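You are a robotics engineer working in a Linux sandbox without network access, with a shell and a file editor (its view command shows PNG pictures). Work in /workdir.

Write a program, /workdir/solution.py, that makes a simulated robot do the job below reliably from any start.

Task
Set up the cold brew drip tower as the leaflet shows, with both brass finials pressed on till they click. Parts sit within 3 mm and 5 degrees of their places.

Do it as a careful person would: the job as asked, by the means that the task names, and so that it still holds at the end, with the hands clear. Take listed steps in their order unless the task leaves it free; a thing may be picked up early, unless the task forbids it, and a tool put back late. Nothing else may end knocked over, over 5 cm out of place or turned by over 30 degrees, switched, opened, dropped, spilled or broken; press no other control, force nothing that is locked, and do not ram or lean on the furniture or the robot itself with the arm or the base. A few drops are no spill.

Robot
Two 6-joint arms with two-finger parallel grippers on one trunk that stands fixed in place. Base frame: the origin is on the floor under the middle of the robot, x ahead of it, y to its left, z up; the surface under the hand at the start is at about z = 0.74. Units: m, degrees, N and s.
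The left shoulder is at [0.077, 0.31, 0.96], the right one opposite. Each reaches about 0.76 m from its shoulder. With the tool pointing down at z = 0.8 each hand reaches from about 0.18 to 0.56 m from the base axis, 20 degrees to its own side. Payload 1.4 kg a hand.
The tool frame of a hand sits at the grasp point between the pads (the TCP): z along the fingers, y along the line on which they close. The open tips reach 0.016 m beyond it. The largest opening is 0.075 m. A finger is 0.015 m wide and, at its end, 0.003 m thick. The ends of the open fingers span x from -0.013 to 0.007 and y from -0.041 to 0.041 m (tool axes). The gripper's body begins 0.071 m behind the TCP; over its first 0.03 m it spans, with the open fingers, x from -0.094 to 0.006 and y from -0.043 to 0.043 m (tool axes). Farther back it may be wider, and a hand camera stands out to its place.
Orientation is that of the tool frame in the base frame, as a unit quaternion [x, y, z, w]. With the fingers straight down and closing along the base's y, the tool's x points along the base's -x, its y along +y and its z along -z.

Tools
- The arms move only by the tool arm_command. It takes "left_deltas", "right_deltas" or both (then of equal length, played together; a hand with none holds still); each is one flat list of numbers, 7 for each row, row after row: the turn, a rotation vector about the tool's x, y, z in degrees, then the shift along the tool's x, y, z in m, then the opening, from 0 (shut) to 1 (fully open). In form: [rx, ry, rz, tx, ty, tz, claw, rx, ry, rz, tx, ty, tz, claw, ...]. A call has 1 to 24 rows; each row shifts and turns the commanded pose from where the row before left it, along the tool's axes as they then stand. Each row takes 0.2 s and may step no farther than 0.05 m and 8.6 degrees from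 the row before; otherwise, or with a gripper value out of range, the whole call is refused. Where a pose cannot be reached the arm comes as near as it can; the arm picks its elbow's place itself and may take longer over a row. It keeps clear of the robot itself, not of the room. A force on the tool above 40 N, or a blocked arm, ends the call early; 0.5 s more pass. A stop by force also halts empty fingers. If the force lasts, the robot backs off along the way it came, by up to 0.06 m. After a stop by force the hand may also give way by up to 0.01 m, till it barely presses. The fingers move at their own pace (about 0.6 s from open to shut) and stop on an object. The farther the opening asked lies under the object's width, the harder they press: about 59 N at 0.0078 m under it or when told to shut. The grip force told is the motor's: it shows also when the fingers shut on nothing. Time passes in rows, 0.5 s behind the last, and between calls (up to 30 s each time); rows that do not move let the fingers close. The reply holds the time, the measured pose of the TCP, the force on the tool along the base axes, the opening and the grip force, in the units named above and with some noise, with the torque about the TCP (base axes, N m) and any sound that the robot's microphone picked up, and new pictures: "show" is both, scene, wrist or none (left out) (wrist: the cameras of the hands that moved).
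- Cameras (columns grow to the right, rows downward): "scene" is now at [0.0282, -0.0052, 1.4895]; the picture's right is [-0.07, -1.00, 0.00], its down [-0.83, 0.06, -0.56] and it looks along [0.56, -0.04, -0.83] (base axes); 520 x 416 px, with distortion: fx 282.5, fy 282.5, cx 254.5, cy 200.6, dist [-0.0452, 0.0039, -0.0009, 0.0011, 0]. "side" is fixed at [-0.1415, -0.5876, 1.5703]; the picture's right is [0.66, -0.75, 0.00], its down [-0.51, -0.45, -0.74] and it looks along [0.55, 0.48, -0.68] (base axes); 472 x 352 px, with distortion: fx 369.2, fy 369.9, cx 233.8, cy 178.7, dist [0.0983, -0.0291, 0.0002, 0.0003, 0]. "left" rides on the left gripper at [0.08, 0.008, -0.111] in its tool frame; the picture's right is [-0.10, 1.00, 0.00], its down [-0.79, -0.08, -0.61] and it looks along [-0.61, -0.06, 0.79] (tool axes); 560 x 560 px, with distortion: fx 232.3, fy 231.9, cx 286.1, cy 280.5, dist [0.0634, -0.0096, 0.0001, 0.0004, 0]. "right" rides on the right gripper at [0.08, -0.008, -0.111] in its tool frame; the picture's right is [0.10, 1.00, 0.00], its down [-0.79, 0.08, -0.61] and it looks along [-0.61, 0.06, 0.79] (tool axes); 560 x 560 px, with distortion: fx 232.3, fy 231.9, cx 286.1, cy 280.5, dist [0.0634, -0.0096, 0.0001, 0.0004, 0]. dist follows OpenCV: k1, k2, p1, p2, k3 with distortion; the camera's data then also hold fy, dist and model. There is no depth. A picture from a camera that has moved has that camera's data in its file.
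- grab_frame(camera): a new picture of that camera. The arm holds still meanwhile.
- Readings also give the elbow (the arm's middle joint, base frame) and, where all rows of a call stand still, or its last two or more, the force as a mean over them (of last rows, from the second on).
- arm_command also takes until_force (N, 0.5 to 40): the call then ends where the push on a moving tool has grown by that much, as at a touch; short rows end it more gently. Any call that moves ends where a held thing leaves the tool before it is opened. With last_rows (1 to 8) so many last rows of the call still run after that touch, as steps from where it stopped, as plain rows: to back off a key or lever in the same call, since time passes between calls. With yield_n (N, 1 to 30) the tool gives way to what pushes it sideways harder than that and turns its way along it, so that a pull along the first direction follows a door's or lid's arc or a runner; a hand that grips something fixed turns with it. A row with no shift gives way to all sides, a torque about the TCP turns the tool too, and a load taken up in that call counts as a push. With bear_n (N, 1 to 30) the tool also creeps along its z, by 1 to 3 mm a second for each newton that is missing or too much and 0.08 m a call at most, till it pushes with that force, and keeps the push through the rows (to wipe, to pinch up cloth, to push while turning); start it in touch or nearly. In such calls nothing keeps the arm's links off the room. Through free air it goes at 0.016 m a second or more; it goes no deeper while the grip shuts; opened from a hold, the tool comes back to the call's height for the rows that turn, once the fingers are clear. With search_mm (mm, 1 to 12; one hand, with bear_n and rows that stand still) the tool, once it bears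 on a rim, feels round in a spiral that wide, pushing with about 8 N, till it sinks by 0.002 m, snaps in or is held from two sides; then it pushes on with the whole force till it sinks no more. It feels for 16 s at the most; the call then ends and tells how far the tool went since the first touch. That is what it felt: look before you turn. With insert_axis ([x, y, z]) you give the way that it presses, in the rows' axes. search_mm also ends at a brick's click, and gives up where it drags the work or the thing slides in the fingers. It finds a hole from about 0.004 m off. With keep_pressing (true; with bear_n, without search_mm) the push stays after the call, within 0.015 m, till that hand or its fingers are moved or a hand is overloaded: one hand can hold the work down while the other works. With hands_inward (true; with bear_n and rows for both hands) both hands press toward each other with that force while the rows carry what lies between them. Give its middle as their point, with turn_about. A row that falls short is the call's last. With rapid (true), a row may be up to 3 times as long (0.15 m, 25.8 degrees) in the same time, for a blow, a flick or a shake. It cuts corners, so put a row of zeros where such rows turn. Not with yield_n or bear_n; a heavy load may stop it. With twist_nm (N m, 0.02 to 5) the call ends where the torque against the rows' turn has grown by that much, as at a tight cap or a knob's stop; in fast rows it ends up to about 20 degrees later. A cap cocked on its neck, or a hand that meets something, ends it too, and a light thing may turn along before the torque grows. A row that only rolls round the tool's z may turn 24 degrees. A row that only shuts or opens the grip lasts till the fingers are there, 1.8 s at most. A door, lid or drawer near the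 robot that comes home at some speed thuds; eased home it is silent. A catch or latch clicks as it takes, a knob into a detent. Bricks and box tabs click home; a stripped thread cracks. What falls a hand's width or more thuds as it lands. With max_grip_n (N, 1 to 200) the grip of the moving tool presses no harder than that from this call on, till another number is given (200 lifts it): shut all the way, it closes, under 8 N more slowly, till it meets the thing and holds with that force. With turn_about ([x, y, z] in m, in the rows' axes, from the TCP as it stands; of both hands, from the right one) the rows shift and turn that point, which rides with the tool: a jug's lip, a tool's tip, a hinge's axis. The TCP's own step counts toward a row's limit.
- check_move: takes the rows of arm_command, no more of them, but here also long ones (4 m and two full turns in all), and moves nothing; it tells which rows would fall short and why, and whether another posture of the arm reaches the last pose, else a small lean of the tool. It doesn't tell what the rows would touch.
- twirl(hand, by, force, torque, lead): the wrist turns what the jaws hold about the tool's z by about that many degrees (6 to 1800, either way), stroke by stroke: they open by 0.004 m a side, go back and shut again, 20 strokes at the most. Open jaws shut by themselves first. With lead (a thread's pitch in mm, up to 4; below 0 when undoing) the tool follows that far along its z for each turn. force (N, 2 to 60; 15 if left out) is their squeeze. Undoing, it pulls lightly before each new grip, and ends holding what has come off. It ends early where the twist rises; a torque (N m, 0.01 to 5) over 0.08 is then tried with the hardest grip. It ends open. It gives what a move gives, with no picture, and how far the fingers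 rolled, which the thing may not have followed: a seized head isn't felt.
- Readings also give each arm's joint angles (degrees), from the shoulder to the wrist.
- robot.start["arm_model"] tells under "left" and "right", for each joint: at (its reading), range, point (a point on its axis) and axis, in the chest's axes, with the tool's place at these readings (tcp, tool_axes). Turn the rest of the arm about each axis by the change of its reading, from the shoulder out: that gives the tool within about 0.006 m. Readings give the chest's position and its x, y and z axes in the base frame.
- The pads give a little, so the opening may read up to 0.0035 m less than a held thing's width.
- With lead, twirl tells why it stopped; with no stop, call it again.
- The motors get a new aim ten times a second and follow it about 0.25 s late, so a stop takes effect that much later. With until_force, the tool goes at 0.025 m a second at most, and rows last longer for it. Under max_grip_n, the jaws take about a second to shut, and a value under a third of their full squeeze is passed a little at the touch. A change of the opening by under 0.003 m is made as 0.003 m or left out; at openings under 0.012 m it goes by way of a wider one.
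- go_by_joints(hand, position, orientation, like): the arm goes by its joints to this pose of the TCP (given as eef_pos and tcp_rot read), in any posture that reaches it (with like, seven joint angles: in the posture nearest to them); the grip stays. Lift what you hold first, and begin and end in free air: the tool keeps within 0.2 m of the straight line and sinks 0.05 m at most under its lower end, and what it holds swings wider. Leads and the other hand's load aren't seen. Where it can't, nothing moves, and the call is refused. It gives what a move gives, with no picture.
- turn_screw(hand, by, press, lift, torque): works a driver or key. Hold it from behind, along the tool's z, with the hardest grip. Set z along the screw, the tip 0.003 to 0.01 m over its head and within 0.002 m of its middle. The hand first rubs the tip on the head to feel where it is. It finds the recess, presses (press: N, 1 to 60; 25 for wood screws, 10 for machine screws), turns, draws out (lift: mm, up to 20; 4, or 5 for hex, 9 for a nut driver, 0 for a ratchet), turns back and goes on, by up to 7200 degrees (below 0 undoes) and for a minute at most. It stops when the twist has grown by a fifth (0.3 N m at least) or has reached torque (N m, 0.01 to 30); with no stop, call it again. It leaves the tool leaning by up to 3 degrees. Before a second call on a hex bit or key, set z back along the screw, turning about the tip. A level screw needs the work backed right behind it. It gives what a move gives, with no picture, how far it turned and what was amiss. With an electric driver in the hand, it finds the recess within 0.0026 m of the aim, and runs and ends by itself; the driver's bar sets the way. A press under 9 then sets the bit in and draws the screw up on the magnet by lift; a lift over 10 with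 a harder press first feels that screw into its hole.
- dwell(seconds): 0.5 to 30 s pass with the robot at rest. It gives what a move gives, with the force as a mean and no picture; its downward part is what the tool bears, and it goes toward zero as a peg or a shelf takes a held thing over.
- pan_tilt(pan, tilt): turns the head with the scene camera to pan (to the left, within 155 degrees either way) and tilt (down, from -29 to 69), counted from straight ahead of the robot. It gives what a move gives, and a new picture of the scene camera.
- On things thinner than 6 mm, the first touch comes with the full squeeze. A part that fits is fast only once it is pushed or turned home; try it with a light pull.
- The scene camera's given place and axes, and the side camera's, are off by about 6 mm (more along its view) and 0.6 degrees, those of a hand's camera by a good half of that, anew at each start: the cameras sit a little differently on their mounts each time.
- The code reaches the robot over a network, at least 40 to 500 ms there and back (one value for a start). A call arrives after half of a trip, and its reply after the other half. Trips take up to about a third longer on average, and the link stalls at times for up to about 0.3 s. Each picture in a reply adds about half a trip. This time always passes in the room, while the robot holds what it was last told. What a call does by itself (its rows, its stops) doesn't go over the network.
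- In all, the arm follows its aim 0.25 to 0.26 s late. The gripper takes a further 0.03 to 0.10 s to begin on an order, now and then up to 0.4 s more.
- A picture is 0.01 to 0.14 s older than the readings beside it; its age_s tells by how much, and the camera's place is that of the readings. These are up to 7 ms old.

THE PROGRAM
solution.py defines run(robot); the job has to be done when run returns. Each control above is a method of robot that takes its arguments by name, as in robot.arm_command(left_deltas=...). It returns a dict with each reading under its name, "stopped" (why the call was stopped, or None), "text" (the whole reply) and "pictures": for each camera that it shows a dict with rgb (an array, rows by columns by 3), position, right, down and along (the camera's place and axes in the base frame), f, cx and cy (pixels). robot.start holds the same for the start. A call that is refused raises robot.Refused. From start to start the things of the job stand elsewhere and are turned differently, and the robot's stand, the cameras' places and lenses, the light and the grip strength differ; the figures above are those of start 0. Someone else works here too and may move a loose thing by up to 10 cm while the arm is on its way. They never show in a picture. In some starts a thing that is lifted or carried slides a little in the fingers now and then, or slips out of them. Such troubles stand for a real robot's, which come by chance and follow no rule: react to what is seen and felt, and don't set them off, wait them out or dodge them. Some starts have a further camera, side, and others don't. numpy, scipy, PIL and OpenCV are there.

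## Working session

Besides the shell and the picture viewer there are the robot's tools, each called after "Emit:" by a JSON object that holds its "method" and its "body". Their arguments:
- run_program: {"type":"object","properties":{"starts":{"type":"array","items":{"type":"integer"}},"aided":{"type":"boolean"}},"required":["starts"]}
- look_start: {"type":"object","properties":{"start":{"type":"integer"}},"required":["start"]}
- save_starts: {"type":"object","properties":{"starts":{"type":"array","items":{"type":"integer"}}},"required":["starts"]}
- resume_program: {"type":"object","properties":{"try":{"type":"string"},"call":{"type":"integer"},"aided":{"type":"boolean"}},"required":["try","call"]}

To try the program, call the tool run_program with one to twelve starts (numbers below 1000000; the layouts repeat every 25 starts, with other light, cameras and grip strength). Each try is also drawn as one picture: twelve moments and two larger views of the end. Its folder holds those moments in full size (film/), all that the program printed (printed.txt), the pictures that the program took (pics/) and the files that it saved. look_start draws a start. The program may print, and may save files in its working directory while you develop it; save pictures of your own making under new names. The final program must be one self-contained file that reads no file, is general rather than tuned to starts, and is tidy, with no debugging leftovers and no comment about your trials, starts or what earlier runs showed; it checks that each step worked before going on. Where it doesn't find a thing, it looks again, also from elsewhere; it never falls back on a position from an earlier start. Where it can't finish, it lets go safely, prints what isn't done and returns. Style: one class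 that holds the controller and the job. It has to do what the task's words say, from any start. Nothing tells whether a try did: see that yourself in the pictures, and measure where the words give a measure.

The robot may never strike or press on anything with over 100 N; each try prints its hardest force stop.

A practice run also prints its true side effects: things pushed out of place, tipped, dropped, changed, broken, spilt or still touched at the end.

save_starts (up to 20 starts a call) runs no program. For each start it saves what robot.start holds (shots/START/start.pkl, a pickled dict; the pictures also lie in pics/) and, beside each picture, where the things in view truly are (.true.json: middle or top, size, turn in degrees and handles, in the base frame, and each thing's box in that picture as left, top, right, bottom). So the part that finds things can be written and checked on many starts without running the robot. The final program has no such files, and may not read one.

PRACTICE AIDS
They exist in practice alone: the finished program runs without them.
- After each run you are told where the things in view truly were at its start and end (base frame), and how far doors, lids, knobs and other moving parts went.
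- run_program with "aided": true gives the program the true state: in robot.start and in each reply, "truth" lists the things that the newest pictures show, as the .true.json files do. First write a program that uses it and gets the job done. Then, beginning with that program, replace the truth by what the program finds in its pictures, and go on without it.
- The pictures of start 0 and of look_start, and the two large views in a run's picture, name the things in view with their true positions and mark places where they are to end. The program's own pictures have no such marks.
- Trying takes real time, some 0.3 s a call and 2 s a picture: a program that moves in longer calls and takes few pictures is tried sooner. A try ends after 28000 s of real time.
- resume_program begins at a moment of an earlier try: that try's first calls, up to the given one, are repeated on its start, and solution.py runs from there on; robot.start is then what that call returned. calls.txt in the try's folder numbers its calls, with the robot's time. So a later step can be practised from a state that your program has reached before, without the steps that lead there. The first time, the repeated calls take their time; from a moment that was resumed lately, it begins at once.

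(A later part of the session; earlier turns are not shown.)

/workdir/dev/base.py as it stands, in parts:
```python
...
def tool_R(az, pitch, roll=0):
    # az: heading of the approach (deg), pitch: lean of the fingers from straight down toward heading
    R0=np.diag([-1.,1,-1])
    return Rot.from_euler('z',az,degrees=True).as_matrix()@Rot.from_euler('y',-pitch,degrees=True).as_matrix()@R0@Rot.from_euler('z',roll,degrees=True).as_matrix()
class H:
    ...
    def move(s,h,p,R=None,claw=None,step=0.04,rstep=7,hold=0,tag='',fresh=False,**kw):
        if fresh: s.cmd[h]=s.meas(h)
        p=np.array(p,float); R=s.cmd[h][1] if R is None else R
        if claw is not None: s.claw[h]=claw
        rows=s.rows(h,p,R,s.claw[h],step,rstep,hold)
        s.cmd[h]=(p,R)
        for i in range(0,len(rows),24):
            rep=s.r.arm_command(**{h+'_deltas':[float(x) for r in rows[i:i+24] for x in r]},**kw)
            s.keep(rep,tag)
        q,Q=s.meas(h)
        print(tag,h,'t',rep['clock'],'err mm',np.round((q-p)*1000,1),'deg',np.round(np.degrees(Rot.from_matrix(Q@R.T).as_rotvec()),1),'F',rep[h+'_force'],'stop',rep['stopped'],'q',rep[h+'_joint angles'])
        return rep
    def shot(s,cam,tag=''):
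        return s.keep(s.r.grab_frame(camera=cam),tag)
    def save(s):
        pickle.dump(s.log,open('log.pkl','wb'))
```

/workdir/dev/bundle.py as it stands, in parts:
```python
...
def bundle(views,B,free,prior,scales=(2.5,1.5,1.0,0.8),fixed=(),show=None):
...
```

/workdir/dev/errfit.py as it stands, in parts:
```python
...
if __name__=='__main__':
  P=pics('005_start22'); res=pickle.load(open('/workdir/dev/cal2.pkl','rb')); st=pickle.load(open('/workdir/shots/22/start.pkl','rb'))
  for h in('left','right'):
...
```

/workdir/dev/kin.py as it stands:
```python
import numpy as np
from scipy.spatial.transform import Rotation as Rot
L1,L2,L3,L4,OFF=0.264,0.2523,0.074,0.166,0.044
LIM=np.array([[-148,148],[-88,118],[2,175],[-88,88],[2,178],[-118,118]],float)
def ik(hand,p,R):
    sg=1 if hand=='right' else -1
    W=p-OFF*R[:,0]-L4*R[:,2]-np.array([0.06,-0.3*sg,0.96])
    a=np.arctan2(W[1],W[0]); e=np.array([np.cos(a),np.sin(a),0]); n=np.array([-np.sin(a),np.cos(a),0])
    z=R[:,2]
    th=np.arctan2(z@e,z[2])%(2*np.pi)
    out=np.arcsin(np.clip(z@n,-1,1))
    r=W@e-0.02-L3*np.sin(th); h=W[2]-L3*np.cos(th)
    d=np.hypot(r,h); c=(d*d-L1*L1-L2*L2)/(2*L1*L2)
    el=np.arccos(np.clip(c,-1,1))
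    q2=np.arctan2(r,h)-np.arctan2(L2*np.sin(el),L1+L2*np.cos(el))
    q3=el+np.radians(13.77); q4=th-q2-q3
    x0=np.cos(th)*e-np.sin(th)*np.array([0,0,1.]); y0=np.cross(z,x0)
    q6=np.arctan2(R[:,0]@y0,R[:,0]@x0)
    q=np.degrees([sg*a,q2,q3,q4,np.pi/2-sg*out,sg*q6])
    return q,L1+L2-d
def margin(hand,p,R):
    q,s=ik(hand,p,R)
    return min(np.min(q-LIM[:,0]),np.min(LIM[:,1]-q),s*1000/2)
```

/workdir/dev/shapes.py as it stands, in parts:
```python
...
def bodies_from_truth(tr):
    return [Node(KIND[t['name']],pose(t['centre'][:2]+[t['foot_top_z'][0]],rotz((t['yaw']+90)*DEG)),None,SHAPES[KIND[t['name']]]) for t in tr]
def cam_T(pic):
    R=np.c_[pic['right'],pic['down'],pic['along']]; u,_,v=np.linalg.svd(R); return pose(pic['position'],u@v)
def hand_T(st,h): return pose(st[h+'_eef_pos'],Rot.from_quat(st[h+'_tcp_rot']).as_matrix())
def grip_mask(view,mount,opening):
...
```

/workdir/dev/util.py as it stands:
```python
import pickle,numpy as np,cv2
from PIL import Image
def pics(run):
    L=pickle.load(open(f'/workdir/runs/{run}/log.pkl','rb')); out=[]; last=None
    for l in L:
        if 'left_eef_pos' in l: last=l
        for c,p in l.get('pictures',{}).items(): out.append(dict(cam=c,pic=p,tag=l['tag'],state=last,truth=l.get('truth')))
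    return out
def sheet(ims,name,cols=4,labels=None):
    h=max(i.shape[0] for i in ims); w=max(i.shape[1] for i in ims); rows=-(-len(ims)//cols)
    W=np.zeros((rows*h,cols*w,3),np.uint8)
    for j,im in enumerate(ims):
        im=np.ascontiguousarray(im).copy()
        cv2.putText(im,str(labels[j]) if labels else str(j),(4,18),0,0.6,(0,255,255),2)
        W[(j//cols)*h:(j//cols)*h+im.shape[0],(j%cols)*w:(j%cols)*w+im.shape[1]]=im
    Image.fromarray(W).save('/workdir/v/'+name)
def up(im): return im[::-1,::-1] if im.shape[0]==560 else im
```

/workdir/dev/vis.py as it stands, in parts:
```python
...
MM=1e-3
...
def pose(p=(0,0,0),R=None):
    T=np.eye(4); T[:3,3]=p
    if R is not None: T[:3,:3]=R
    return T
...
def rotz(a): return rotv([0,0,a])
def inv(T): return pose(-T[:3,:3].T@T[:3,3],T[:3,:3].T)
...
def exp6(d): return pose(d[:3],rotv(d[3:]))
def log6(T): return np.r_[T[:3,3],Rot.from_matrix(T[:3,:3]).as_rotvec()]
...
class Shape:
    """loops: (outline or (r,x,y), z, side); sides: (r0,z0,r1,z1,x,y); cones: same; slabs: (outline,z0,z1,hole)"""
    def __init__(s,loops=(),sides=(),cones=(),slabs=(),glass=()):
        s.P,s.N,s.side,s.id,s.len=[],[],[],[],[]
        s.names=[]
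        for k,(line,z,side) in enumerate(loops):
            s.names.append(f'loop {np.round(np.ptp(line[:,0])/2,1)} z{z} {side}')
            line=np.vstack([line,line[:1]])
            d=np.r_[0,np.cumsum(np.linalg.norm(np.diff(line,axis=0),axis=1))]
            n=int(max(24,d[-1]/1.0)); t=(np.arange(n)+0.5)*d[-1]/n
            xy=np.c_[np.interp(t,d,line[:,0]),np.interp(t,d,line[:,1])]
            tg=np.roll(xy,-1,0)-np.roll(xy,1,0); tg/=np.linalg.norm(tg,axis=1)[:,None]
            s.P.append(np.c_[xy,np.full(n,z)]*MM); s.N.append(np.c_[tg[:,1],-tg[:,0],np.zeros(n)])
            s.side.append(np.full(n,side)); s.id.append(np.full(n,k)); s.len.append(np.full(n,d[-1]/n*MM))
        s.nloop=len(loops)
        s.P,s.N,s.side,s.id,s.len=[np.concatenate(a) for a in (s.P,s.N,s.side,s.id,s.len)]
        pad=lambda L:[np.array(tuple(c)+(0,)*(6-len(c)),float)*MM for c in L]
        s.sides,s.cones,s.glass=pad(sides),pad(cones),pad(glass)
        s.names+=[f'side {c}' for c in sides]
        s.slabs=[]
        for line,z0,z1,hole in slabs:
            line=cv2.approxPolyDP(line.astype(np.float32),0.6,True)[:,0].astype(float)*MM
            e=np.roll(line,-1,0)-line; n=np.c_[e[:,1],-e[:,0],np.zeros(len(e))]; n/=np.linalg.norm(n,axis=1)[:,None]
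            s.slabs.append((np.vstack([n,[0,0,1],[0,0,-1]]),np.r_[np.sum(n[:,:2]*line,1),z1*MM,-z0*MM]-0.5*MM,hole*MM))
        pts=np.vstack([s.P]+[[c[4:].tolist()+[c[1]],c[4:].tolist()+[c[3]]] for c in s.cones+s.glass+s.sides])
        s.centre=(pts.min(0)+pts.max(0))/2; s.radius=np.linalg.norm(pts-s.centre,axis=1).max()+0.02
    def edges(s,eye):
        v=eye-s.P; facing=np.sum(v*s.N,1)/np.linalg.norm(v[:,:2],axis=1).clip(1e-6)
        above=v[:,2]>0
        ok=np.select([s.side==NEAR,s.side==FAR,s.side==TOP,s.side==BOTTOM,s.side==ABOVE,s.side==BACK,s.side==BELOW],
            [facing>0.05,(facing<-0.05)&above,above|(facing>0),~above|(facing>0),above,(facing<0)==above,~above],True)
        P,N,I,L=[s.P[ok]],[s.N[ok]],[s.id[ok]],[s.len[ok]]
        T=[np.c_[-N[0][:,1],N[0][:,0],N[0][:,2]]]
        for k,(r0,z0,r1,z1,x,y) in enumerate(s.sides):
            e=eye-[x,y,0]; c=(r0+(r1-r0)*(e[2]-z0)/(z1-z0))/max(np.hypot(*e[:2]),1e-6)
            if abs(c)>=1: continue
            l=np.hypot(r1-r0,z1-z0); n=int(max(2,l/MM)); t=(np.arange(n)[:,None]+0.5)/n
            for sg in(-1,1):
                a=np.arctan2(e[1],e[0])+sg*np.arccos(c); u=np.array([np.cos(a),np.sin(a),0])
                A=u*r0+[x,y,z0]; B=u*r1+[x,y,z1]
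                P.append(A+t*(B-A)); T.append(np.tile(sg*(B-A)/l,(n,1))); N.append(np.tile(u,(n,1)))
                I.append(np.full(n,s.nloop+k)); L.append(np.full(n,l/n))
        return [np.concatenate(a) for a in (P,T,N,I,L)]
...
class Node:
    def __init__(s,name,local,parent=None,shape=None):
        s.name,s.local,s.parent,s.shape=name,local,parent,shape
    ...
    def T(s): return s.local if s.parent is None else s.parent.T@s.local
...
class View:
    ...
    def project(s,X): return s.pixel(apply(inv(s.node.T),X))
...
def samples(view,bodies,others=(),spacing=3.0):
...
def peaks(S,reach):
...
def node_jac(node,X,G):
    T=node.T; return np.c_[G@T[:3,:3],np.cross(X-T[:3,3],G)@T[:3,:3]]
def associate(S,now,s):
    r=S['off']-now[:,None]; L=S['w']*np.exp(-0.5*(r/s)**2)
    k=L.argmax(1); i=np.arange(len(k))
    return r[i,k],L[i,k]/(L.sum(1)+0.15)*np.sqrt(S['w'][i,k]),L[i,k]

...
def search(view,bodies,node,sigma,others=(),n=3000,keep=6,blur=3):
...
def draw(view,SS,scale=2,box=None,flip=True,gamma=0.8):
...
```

```bash
cd /workdir; cat > dev/e3.py <<'E'
def run(robot):
    h=H(robot)
    try:
        R=tool_R(-35,45); p=np.array([0.47,0.03,0.87])
        h.move('left',[0.42,0.2,0.98],R)
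        h.move('left',p,R,hold=2); h.shot('left','0')
        for ax in (R[:,1],np.cross(R[:,1],[0,0,1]),np.array([0,0,1.])):
            for d in (2,4,6,8,6,4,2,0,-2,-4,-2,0):
                h.move('left',p+ax*d/1000,R,tag=str(d),show='wrist')
    finally:
        h.save()
E
sed -i 's/^        print(tag,h/        if VERB: print(tag,h/; 1a VERB=False' dev/base.py
cat dev/base.py dev/kin.py dev/e3.py > solution.py
```

```text
(no output)
```

Emit:
{"method": "run_program", "body": {"starts": [22], "aided": true}}

```text
start 22: the program ran to its end; ended at 42 s after 39 calls; force stops 0; side effects: none; picture: runs/006_start22/film.png
truly, at the start (base frame, m): drip tower base middle [0.473, -0.018, 0.758], turned -92.0 degrees; long pillar middle [0.565, 0.32, 0.812], turned -90.0 degrees; long pillar middle [0.565, 0.26, 0.812], turned -90.0 degrees; holder plate middle [0.355, 0.23, 0.761], turned -90.0 degrees; short pillar middle [0.565, 0.2, 0.8], turned -90.0 degrees; short pillar middle [0.565, 0.14, 0.8], turned -90.0 degrees; holder plate middle [0.47, 0.23, 0.761], turned -90.0 degrees; small carafe middle [0.543, -0.335, 0.786], turned -90.0 degrees; grounds chamber middle [0.449, -0.21, 0.774], turned -90.0 degrees; stem filter middle [0.449, -0.295, 0.783], turned -90.0 degrees; water chamber middle [0.544, -0.215, 0.803], turned -90.0 degrees; chamber lid middle [0.448, -0.378, 0.76], turned -90.0 degrees; brass finial middle [0.374, -0.249, 0.758], turned -90.0 degrees; brass finial middle [0.373, -0.329, 0.758], turned -90.0 degrees; tower glass tray middle [0.469, -0.29, 0.762], turned -90.0 degrees; tower frame tray middle [0.45, 0.23, 0.748], turned -90.0 degrees
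truly, at the end (base frame, m): drip tower base middle [0.473, -0.018, 0.758], turned -92.0 degrees; long pillar middle [0.565, 0.32, 0.812], turned -90.0 degrees; long pillar middle [0.565, 0.26, 0.812], turned -90.0 degrees; holder plate middle [0.355, 0.23, 0.761], turned -90.0 degrees; short pillar middle [0.565, 0.2, 0.8], turned -90.0 degrees; short pillar middle [0.565, 0.14, 0.8], turned -90.0 degrees; holder plate middle [0.47, 0.23, 0.761], turned -90.0 degrees; small carafe middle [0.543, -0.335, 0.786], turned -90.0 degrees; grounds chamber middle [0.449, -0.21, 0.774], turned -90.0 degrees; stem filter middle [0.449, -0.295, 0.783], turned -90.0 degrees; water chamber middle [0.544, -0.215, 0.803], turned -90.0 degrees; chamber lid middle [0.448, -0.378, 0.76], turned -90.0 degrees; brass finial middle [0.374, -0.249, 0.758], turned -90.0 degrees; brass finial middle [0.373, -0.329, 0.758], turned -90.0 degrees; tower frame tray middle [0.45, 0.23, 0.748], turned -90.0 degrees; tower glass tray middle [0.469, -0.29, 0.762], turned -90.0 degrees
```

```bash
cd /workdir; cat > dev/cal3.py <<'E'
import sys; sys.path.insert(0,'/workdir/dev')
from util import *; from shapes import *
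import json
P=pics('006_start22'); B=bodies_from_truth(json.load(open('/workdir/shots/22/pics/000_scene.true.json'))['things'])
E=None
for i,p in enumerate(P):
    H0=hand_T(p['state'],p['cam']); hand=Node('hand',H0.copy()); cam=Node('cam',inv(H0)@cam_T(p['pic']),hand)
    v=View(p['pic'],cam); v.free=~grip_mask(v,cam.local,p['state'][p['cam']+'_opening'])
    if E is None: hand.local=search(v,B,hand,sig(5,5,3,3))[0]
    else: hand.local=H0@E
    fit([v],B,{hand:sig(10,10,5,5)},scales=(4,2.5,1.5,1,.7)); E=inv(H0)@hand.local
    if i==0: A=H0.copy(); C=hand.local.copy(); a=np.radians(-35); F=rotz(a)
    print(p['tag'].rjust(3),'read',np.round((H0[:3,3]-A[:3,3])@F*1000,1),'true',np.round((hand.local[:3,3]-C[:3,3])@F*1000,1),'rot',np.round(log6(E)[3:]/DEG,2),'F',np.round(np.array(p['state']['left_force'])@F,1))
E
python3 dev/cal3.py
```

```text
  0 read [0. 0. 0.] true [0. 0. 0.] rot [-3.    2.02  1.55] F [ 2.  -0.1  1. ]
  2 read [-0.6  1.4 -1. ] true [-0.7  0.5 -0.8] rot [-2.95  2.03  1.6 ] F [-1.7  0.2  1.4]
  4 read [-0.2  3.8 -0.8] true [-0.3  3.  -0.7] rot [-2.97  2.02  1.59] F [-2.2 -0.1  1.4]
  6 read [-0.2  5.6 -0.7] true [-0.3  4.6 -0.5] rot [-2.97  2.03  1.6 ] F [-1.3 -0.6 -1. ]
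  8 read [-0.3  8.1 -0.7] true [-0.3  7.2 -0.5] rot [-2.95  2.05  1.59] F [-2.4 -1.2 -0.1]
  6 read [-0.1  6.2 -0.7] true [-0.3  7.7 -0.6] rot [-3.08  2.06  1.43] F [-1.1  0.3  1. ]
  4 read [ 0.2  3.6 -0.5] true [-0.   5.2 -0.5] rot [-3.09  2.05  1.43] F [-0.   0.6  0.5]
  2 read [-0.4  2.4 -0.8] true [-0.3  4.1 -0.8] rot [-3.11  2.06  1.44] F [1.2 1.1 0. ]
  0 read [-0.2 -0.  -1.1] true [-0.5  1.3 -0.8] rot [-3.08  2.04  1.45] F [-4.6  0.7  0.4]
 -2 read [-0.3 -2.  -1.2] true [-1.1  0.3 -1.6] rot [-3.09  2.1   1.44] F [-5.8 -0.2  1.6]
 -4 read [ 0.3 -3.6 -0.9] true [-0.3 -1.4 -1.2] rot [-3.12  2.1   1.44] F [-5.6  0.6 -0.3]
 -2 read [ 0.2 -2.5 -0.8] true [ 0.1 -2.  -0.7] rot [-3.05  2.02  1.55] F [-1.8  0.1 -0.8]
  0 read [ 0.  -0.4 -0.7] true [ 0.2 -1.1 -0.7] rot [-2.97  2.05  1.62] F [ 1.7 -0.   0.3]
  2 read [ 2.4  0.3 -0.5] true [ 2.5 -0.4 -0.3] rot [-2.97  2.01  1.63] F [-3.1 -0.7 -0.1]
  4 read [ 3.9  0.3 -0.3] true [ 4.  -0.3  0.6] rot [-2.98  1.96  1.63] F [-5.3 -0.9  2. ]
  6 read [ 6.2 -0.4  0.2] true [ 6.2 -0.5  0.3] rot [-3.01  2.02  1.58] F [-5.4 -0.6  0. ]
  8 read [ 8.  -0.4  0.4] true [ 7.9 -0.5  0.7] rot [-3.01  2.01  1.56] F [-3.6 -0.7  1.2]
  6 read [ 6.1  0.  -1.6] true [ 6.2 -0.2 -1.7] rot [-3.01  2.08  1.59] F [ 1.8 -0.3  0.3]
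  4 read [ 3.6 -0.2 -1.4] true [ 3.5 -0.3 -1.8] rot [-3.    2.1   1.58] F [ 3.7 -0.9  0. ]
  2 read [ 1.4  0.  -2. ] true [ 1.3 -0.4 -2.4] rot [-2.98  2.07  1.63] F [ 3.8  0.2 -1. ]
  0 read [ 0.  -0.4 -2. ] true [-0.2 -0.5 -2.4] rot [-3.01  2.07  1.59] F [ 3.4 -0.1 -0.8]
 -2 read [-2.8 -0.2 -2.3] true [-2.7 -0.5 -2.9] rot [-2.99  2.09  1.6 ] F [ 4.7  0.4 -1.6]
 -4 read [-4.9 -0.  -1.9] true [-5.1 -0.6 -2.1] rot [-2.99  2.1   1.63] F [ 3.5 -0.3 -0.9]
 -2 read [-2.8 -0.5 -0.9] true [-3.1 -0.5 -0.7] rot [-3.01  2.01  1.6 ] F [-4.4 -0.3  1.3]
  0 read [-0.2 -0.4 -0.8] true [-1.1 -0.5 -0.5] rot [-3.    2.03  1.6 ] F [-6.3 -0.9  0.7]
  2 read [0.6 0.  0.9] true [ 0.6 -0.3  0.7] rot [-2.98  2.04  1.61] F [-1.4  0.2 -0.8]
  4 read [0.3 0.1 2. ] true [ 0.1 -0.4  1.3] rot [-3.    2.07  1.58] F [-2.5 -0.5 -1.6]
  6 read [0.9 0.1 4.3] true [ 0.8 -0.2  4. ] rot [-2.99  2.08  1.58] F [-0.  -0.5 -2.2]
  8 read [0.  0.5 6.4] true [ 0.  -0.2  5.8] rot [-3.   2.1  1.6] F [ 0.7 -0.1 -2.7]
  6 read [0.  0.3 5.9] true [-0.  -0.3  6.1] rot [-2.98  2.04  1.62] F [ 1.1 -0.4  0.5]
  4 read [ 0.3 -0.   3.9] true [ 0.3 -0.1  4.2] rot [-3.    2.02  1.57] F [-2.1  0.4  1.2]
  2 read [0.  0.3 1.8] true [-0.  -0.1  2.2] rot [-3.01  2.02  1.62] F [0.7 0.1 1.9]
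  0 read [ 0.3 -0.2 -0.4] true [ 0.2 -0.1  0.3] rot [-3.03  2.01  1.55] F [ 0.  -0.4  0.9]
 -2 read [-0.6 -0.  -1.7] true [-0.6  0.  -1.6] rot [-3.03  2.    1.58] F [ 0.6 -1.   1.8]
 -4 read [-0.5  0.3 -4.1] true [-0.5 -0.2 -3.9] rot [-2.98  2.01  1.63] F [0.4 0.4 1.4]
 -2 read [-0.3 -0.5 -3.7] true [-0.4 -0.3 -3.7] rot [-3.02  2.04  1.57] F [-1.5  0.  -0.5]
  0 read [-0.5 -0.1 -2.1] true [-0.7  0.1 -2.5] rot [-3.03  2.05  1.56] F [-1.  -0.5 -1.7]
```

```bash
cd /workdir
python3 - <<'E'
import sys; sys.path.insert(0,'/workdir/dev')
from util import *
P=pics('005_start22')
def crop(i,box,s):
    im=up(P[i]['pic']['rgb']); x0,y0,x1,y1=box
    out=cv2.resize(np.ascontiguousarray(im[y0:y1,x0:x1]),None,fx=s,fy=s,interpolation=cv2.INTER_CUBIC)
    out=(255*(out/255.)**0.55).astype(np.uint8)
    for x in range(-(-x0//20)*20,x1,20): cv2.putText(out,str(x),(int((x-x0+.5)*s),out.shape[0]-4),0,0.4,(255,0,0),1); cv2.line(out,(int((x-x0+.5)*s),out.shape[0]-25),(int((x-x0+.5)*s),out.shape[0]),(255,0,0))
    for y in range(-(-y0//20)*20,y1,20): cv2.putText(out,str(y),(0,int((y-y0+.5)*s)),0,0.4,(255,0,0),1); cv2.line(out,(0,int((y-y0+.5)*s)),(40,int((y-y0+.5)*s)),(255,0,0))
    return out
a=[crop(21,(70,110,470,320),3),crop(24,(70,110,470,320),3)]
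b=crop(12,(160,290,340,510),5)
W=np.zeros((1260,2100,3),np.uint8); W[:630,:1200]=a[0]; W[630:,:1200]=a[1]; W[:1100,1200:]=b
Image.fromarray(W).save('v/a.png')
print(P[21]['state']['left_opening'],P[24]['state']['left_opening'],P[25]['state']['left_opening'])
E
```

```text
0.0749 0.0228 0.0
```

View /workdir/v/a.png

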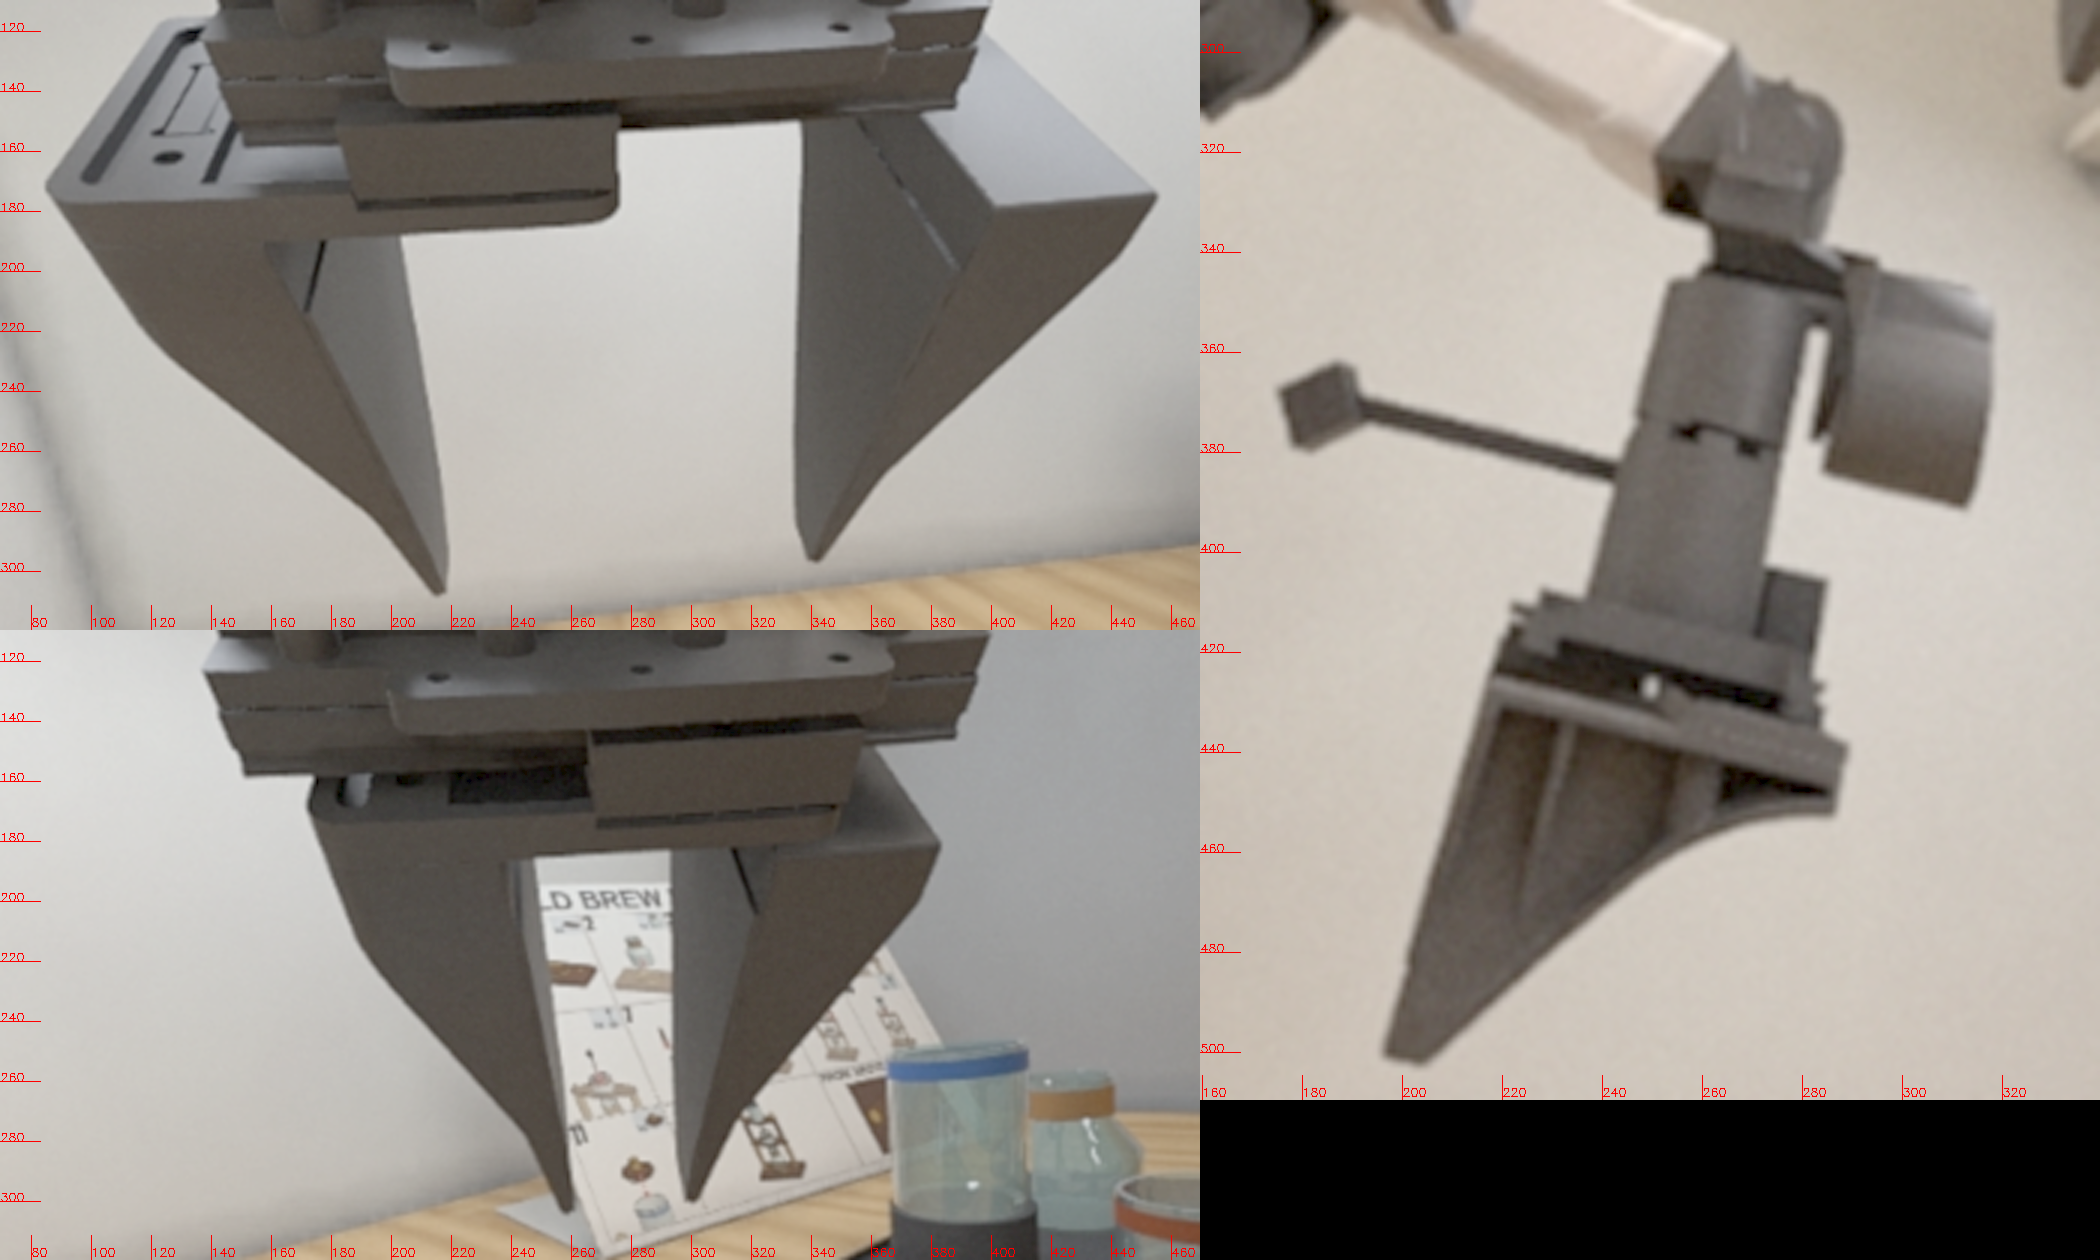

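```bash
cd /workdir; python3 - <<'E'
s=open('dev/vis.py').read()
s=s.replace("def __init__(s,loops=(),sides=(),cones=(),slabs=(),glass=()):","def __init__(s,loops=(),sides=(),cones=(),slabs=(),glass=(),wire=None):")
s=s.replace("""        s.nloop=len(loops)
""","""        s.nloop=len(loops); s.T=[np.c_[-n[:,1],n[:,0],n[:,2]] for n in s.N]
        if wire is not None:
            for k,(a,b) in enumerate(zip(wire[:-1],wire[1:])):
                l=np.linalg.norm(b-a); n=int(l*2); t=(np.arange(n)[:,None]+0.5)/n
                s.P.append((a+t*(b-a))*MM); s.N.append(np.zeros((n,3))); s.T.append(np.tile((b-a)/l,(n,1)))
                s.side.append(np.full(n,-1)); s.id.append(np.full(n,k)); s.len.append(np.full(n,l/n*MM))
        s.T=np.concatenate(s.T)
""")
s=s.replace("T=[np.c_[-N[0][:,1],N[0][:,0],N[0][:,2]]]","T=[s.T[ok]]")
open('dev/vis.py','w').write(s)
E
cat > dev/cal4.py <<'E'
import sys; sys.path.insert(0,'/workdir/dev')
from util import *; from shapes import *
from scipy.optimize import least_squares
P=pics('005_start22')
def mk(pic,st,h):
    cam=Node('cam',inv(hand_T(st,h))@cam_T(pic)); v=View(pic,cam); v.open=st[h+'_opening']; v.hand=h; v.M0=cam.local.copy(); return v
va,vb=mk(P[21]['pic'],P[21]['state'],'left'),mk(P[24]['pic'],P[24]['state'],'left')
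print(np.round(va.M0,4))
A=[[(202.7,188),(218.5,293),(217.5,308),(214,307.5),(191,280),(121,224),(84.5,172)],[(248,186),(260.5,290),(260.5,304),(258,304),(243,276),(190,216),(172,168)]]
B=[[(336.5,184),(334.7,282),(339,296.5),(342.5,296),(364,266),(442,196),(455.5,175.3)],[(293,183),(295.5,286),(299,299.7),(302,299.5),(313,270),(377,200),(383,181.5)]]
for F,sg in((A,1),(B,-1)):
    for k in range(7):
        f=lambda X:np.concatenate([v.project(X*MM+[0,sg*v.open/2,0])-(559-np.array(F[j][k])) for j,v in enumerate((va,vb))])
        r=least_squares(f,[0,0,0.]); print(sg,k,np.round(r.x,1),np.round(r.fun,1))
E
python3 dev/cal4.py
```

```text
[[-0.096  -0.7881 -0.608   0.0807]
 [ 0.9954 -0.0768 -0.0576  0.0073]
 [-0.0013 -0.6108  0.7918 -0.111 ]
 [ 0.      0.      0.      1.    ]]
1 0 [-48.3  -1.4 -34.6] [ 0.   0.1 -0.  -0.1]
1 1 [-4.1 -4.  10.1] [-0.  -0.1  0.   0.1]
1 2 [ 5.  -3.3 12.6] [ 0.   0.3 -0.  -0.3]
1 3 [ 6.2 -1.8 10.1] [ 0.  0. -0. -0.]
1 4 [  4.9   4.5 -16.3] [ 0.   0.1 -0.  -0.1]
1 5 [  0.3  22.1 -50.5] [ 0.1  2.4 -0.1 -2.5]
1 6 [  2.1  21.7 -71.4] [ 0.  1. -0. -1.]
-1 0 [-45.4  -5.1 -35.5] [ 0.1  2.  -0.1 -1.9]
-1 1 [-5.9 -3.9 11. ] [-0.  -0.3  0.   0.3]
-1 2 [ 3.  -5.1 14.3] [ 0.   0.1 -0.  -0.1]
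-1 3 [ 4.  -6.6 12.6] [ 0.  0. -0. -0.]
-1 4 [  8.8  -7.9 -21.8] [ 0.  0. -0. -0.]
-1 5 [  3.6 -29.7 -55.8] [ 0.   0.6 -0.  -0.6]
-1 6 [  6.2 -27.2 -65.4] [-0.  -0.2  0.   0.2]
```

```bash
cd /workdir; cat > dev/cal5.py <<'E'
import sys; sys.path.insert(0,'/workdir/dev')
from util import *; from shapes import *
W=np.array([(-40,0,-27),(-5,0,13),(4.5,0,15.5),(4.5,2.2,15.5),(6,6,-19),(2,26,-53)],float); W0=W.copy()
def mk(pic,st,h):
    cam=Node('cam',inv(hand_T(st,h))@cam_T(pic)); v=View(pic,cam); v.open=st[h+'_opening']; v.hand=h; v.M0=cam.local.copy(); return v
def fingers(v): 
    out=[Node('f',pose((0,s*v.open/2,0)),None,Shape(wire=W*[1,s,1])) for s in(-1,1)]
    for b,s in zip(out,(-1,1)): b.s=s
    return out
views=[]
for i in range(25):
    st=pickle.load(open(f'/workdir/shots/{i}/start.pkl','rb'))
    for h in('left','right'): views.append(mk(st['pictures'][h],st,h))
P=pics('005_start22')
for i in (20,21,24):
    v=mk(P[i]['pic'],P[i]['state'],'left'); v.node=views[44].node; v.M0=views[44].M0; views.append(v)
SG=sig(3,3,.35,.35)
for v in views[:50]:
    F=fingers(v); best=None
    for L in search(v,F,v.node,SG,keep=4):
        v.node.local=L; SS,_=fit([v],F,{v.node:SG},prior={v.node:v.M0},scales=(3,1.5,1),spacing=2)
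        sc=sum(S['score'].sum() for S in SS)/sum(len(S['P']) for S in SS)
        if best is None or sc>best[0]: best=(sc,v.node.local)
    v.node.local=best[1]; v.sc=best[0]
print(np.round([v.sc for v in views[:50]],2))
nodes=[v.node for v in views[:50]]; col={n:slice(6*i,6*i+6) for i,n in enumerate(nodes)}
sw=np.full((6,3),3.0); sw[:3,1]=1e-3; sw[1:4]*=0.3
sg=np.r_[np.tile(SG,50),sw.ravel()*MM]
for s in(2,1.5,1,1,.8,.8):
    H=np.eye(318); g=-np.r_[np.concatenate([log6(inv(v.M0)@v.node.local) for v in views[:50]]),(W-W0).ravel()*MM]/sg
    for v in views:
        v.SS=samples(v,fingers(v),(),2)
        for S in v.SS:
            peaks(S,5); X,G,now=jac(S); r,w,S['score']=associate(S,now,s); J=np.zeros((len(r),318)); J[:,col[v.node]]=-node_jac(v.node,X,G)
            m=np.array([1,S['body'].s,1]); A=W[S['id']]*m*MM; Bv=W[S['id']+1]*m*MM; t=np.linalg.norm(S['P']-A,axis=1)/np.linalg.norm(Bv-A,axis=1); i=np.arange(len(r))
            for k in range(3): J[i,300+3*S['id']+k]=(1-t)*G[:,k]*m[k]; J[i,303+3*S['id']+k]=t*G[:,k]*m[k]
            J*=sg; w=w/max(s,0.7)**2; H+=J.T@(J*w[:,None]); g+=J.T@(w*r)
    d=np.linalg.solve(H,g)*sg; W+=d[300:].reshape(6,3)/MM
    for n in nodes: n.local=n.local@exp6(d[col[n]])
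print(np.round(W,2))
D=np.array([np.r_[v.node.local[:3,3]-v.M0[:3,3],log6(inv(v.M0)@v.node.local)[3:]]/sig(1,1,1,1) for v in views[:50]])
print('mean',D.mean(0).round(2),'sd',D.std(0).round(2),'max',np.abs(D).max(0).round(1)); print(D[44:46].round(2))
print(np.round([np.mean(np.concatenate([S['score'] for S in v.SS])) for v in views],2))
sheet([draw(views[i],views[i].SS,3,(110,170,450,320)) for i in(0,1,50,52)],'a.png',2)
E
python3 dev/cal5.py
```

```text
[0.74 0.74 0.76 0.78 0.75 0.69 0.75 0.76 0.77 0.79 0.78 0.74 0.74 0.78
 0.76 0.75 0.77 0.75 0.77 0.76 0.77 0.76 0.76 0.75 0.78 0.74 0.75 0.73
 0.76 0.76 0.74 0.75 0.75 0.8  0.78 0.75 0.76 0.78 0.77 0.73 0.74 0.74
 0.78 0.68 0.74 0.72 0.73 0.73 0.76 0.68]
[[-36.91   0.   -29.14]
 [ -7.18  -0.    13.92]
 [  5.31  -0.    14.7 ]
 [  6.33   2.4   14.36]
 [  6.5    7.15 -12.66]
 [  7.93  22.61 -54.1 ]]
mean [-0.29 -0.2   0.17 -0.01  0.07  0.05] sd [3.11 1.88 3.61 0.21 0.2  0.21] max [7.4 4.7 8.  0.5 0.5 0.5]
[[ 0.59  3.27  1.74  0.28  0.15  0.37]
 [ 0.75 -2.39  0.89  0.31  0.16 -0.26]]
[0.9  0.88 0.9  0.9  0.91 0.83 0.89 0.92 0.91 0.91 0.93 0.91 0.88 0.91
 0.92 0.89 0.9  0.9  0.91 0.9  0.88 0.92 0.9  0.88 0.94 0.89 0.93 0.89
 0.88 0.9  0.9  0.89 0.91 0.93 0.94 0.88 0.92 0.9  0.91 0.86 0.89 0.89
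 0.93 0.81 0.92 0.86 0.88 0.86 0.92 0.84 0.94 0.94 0.73]
```

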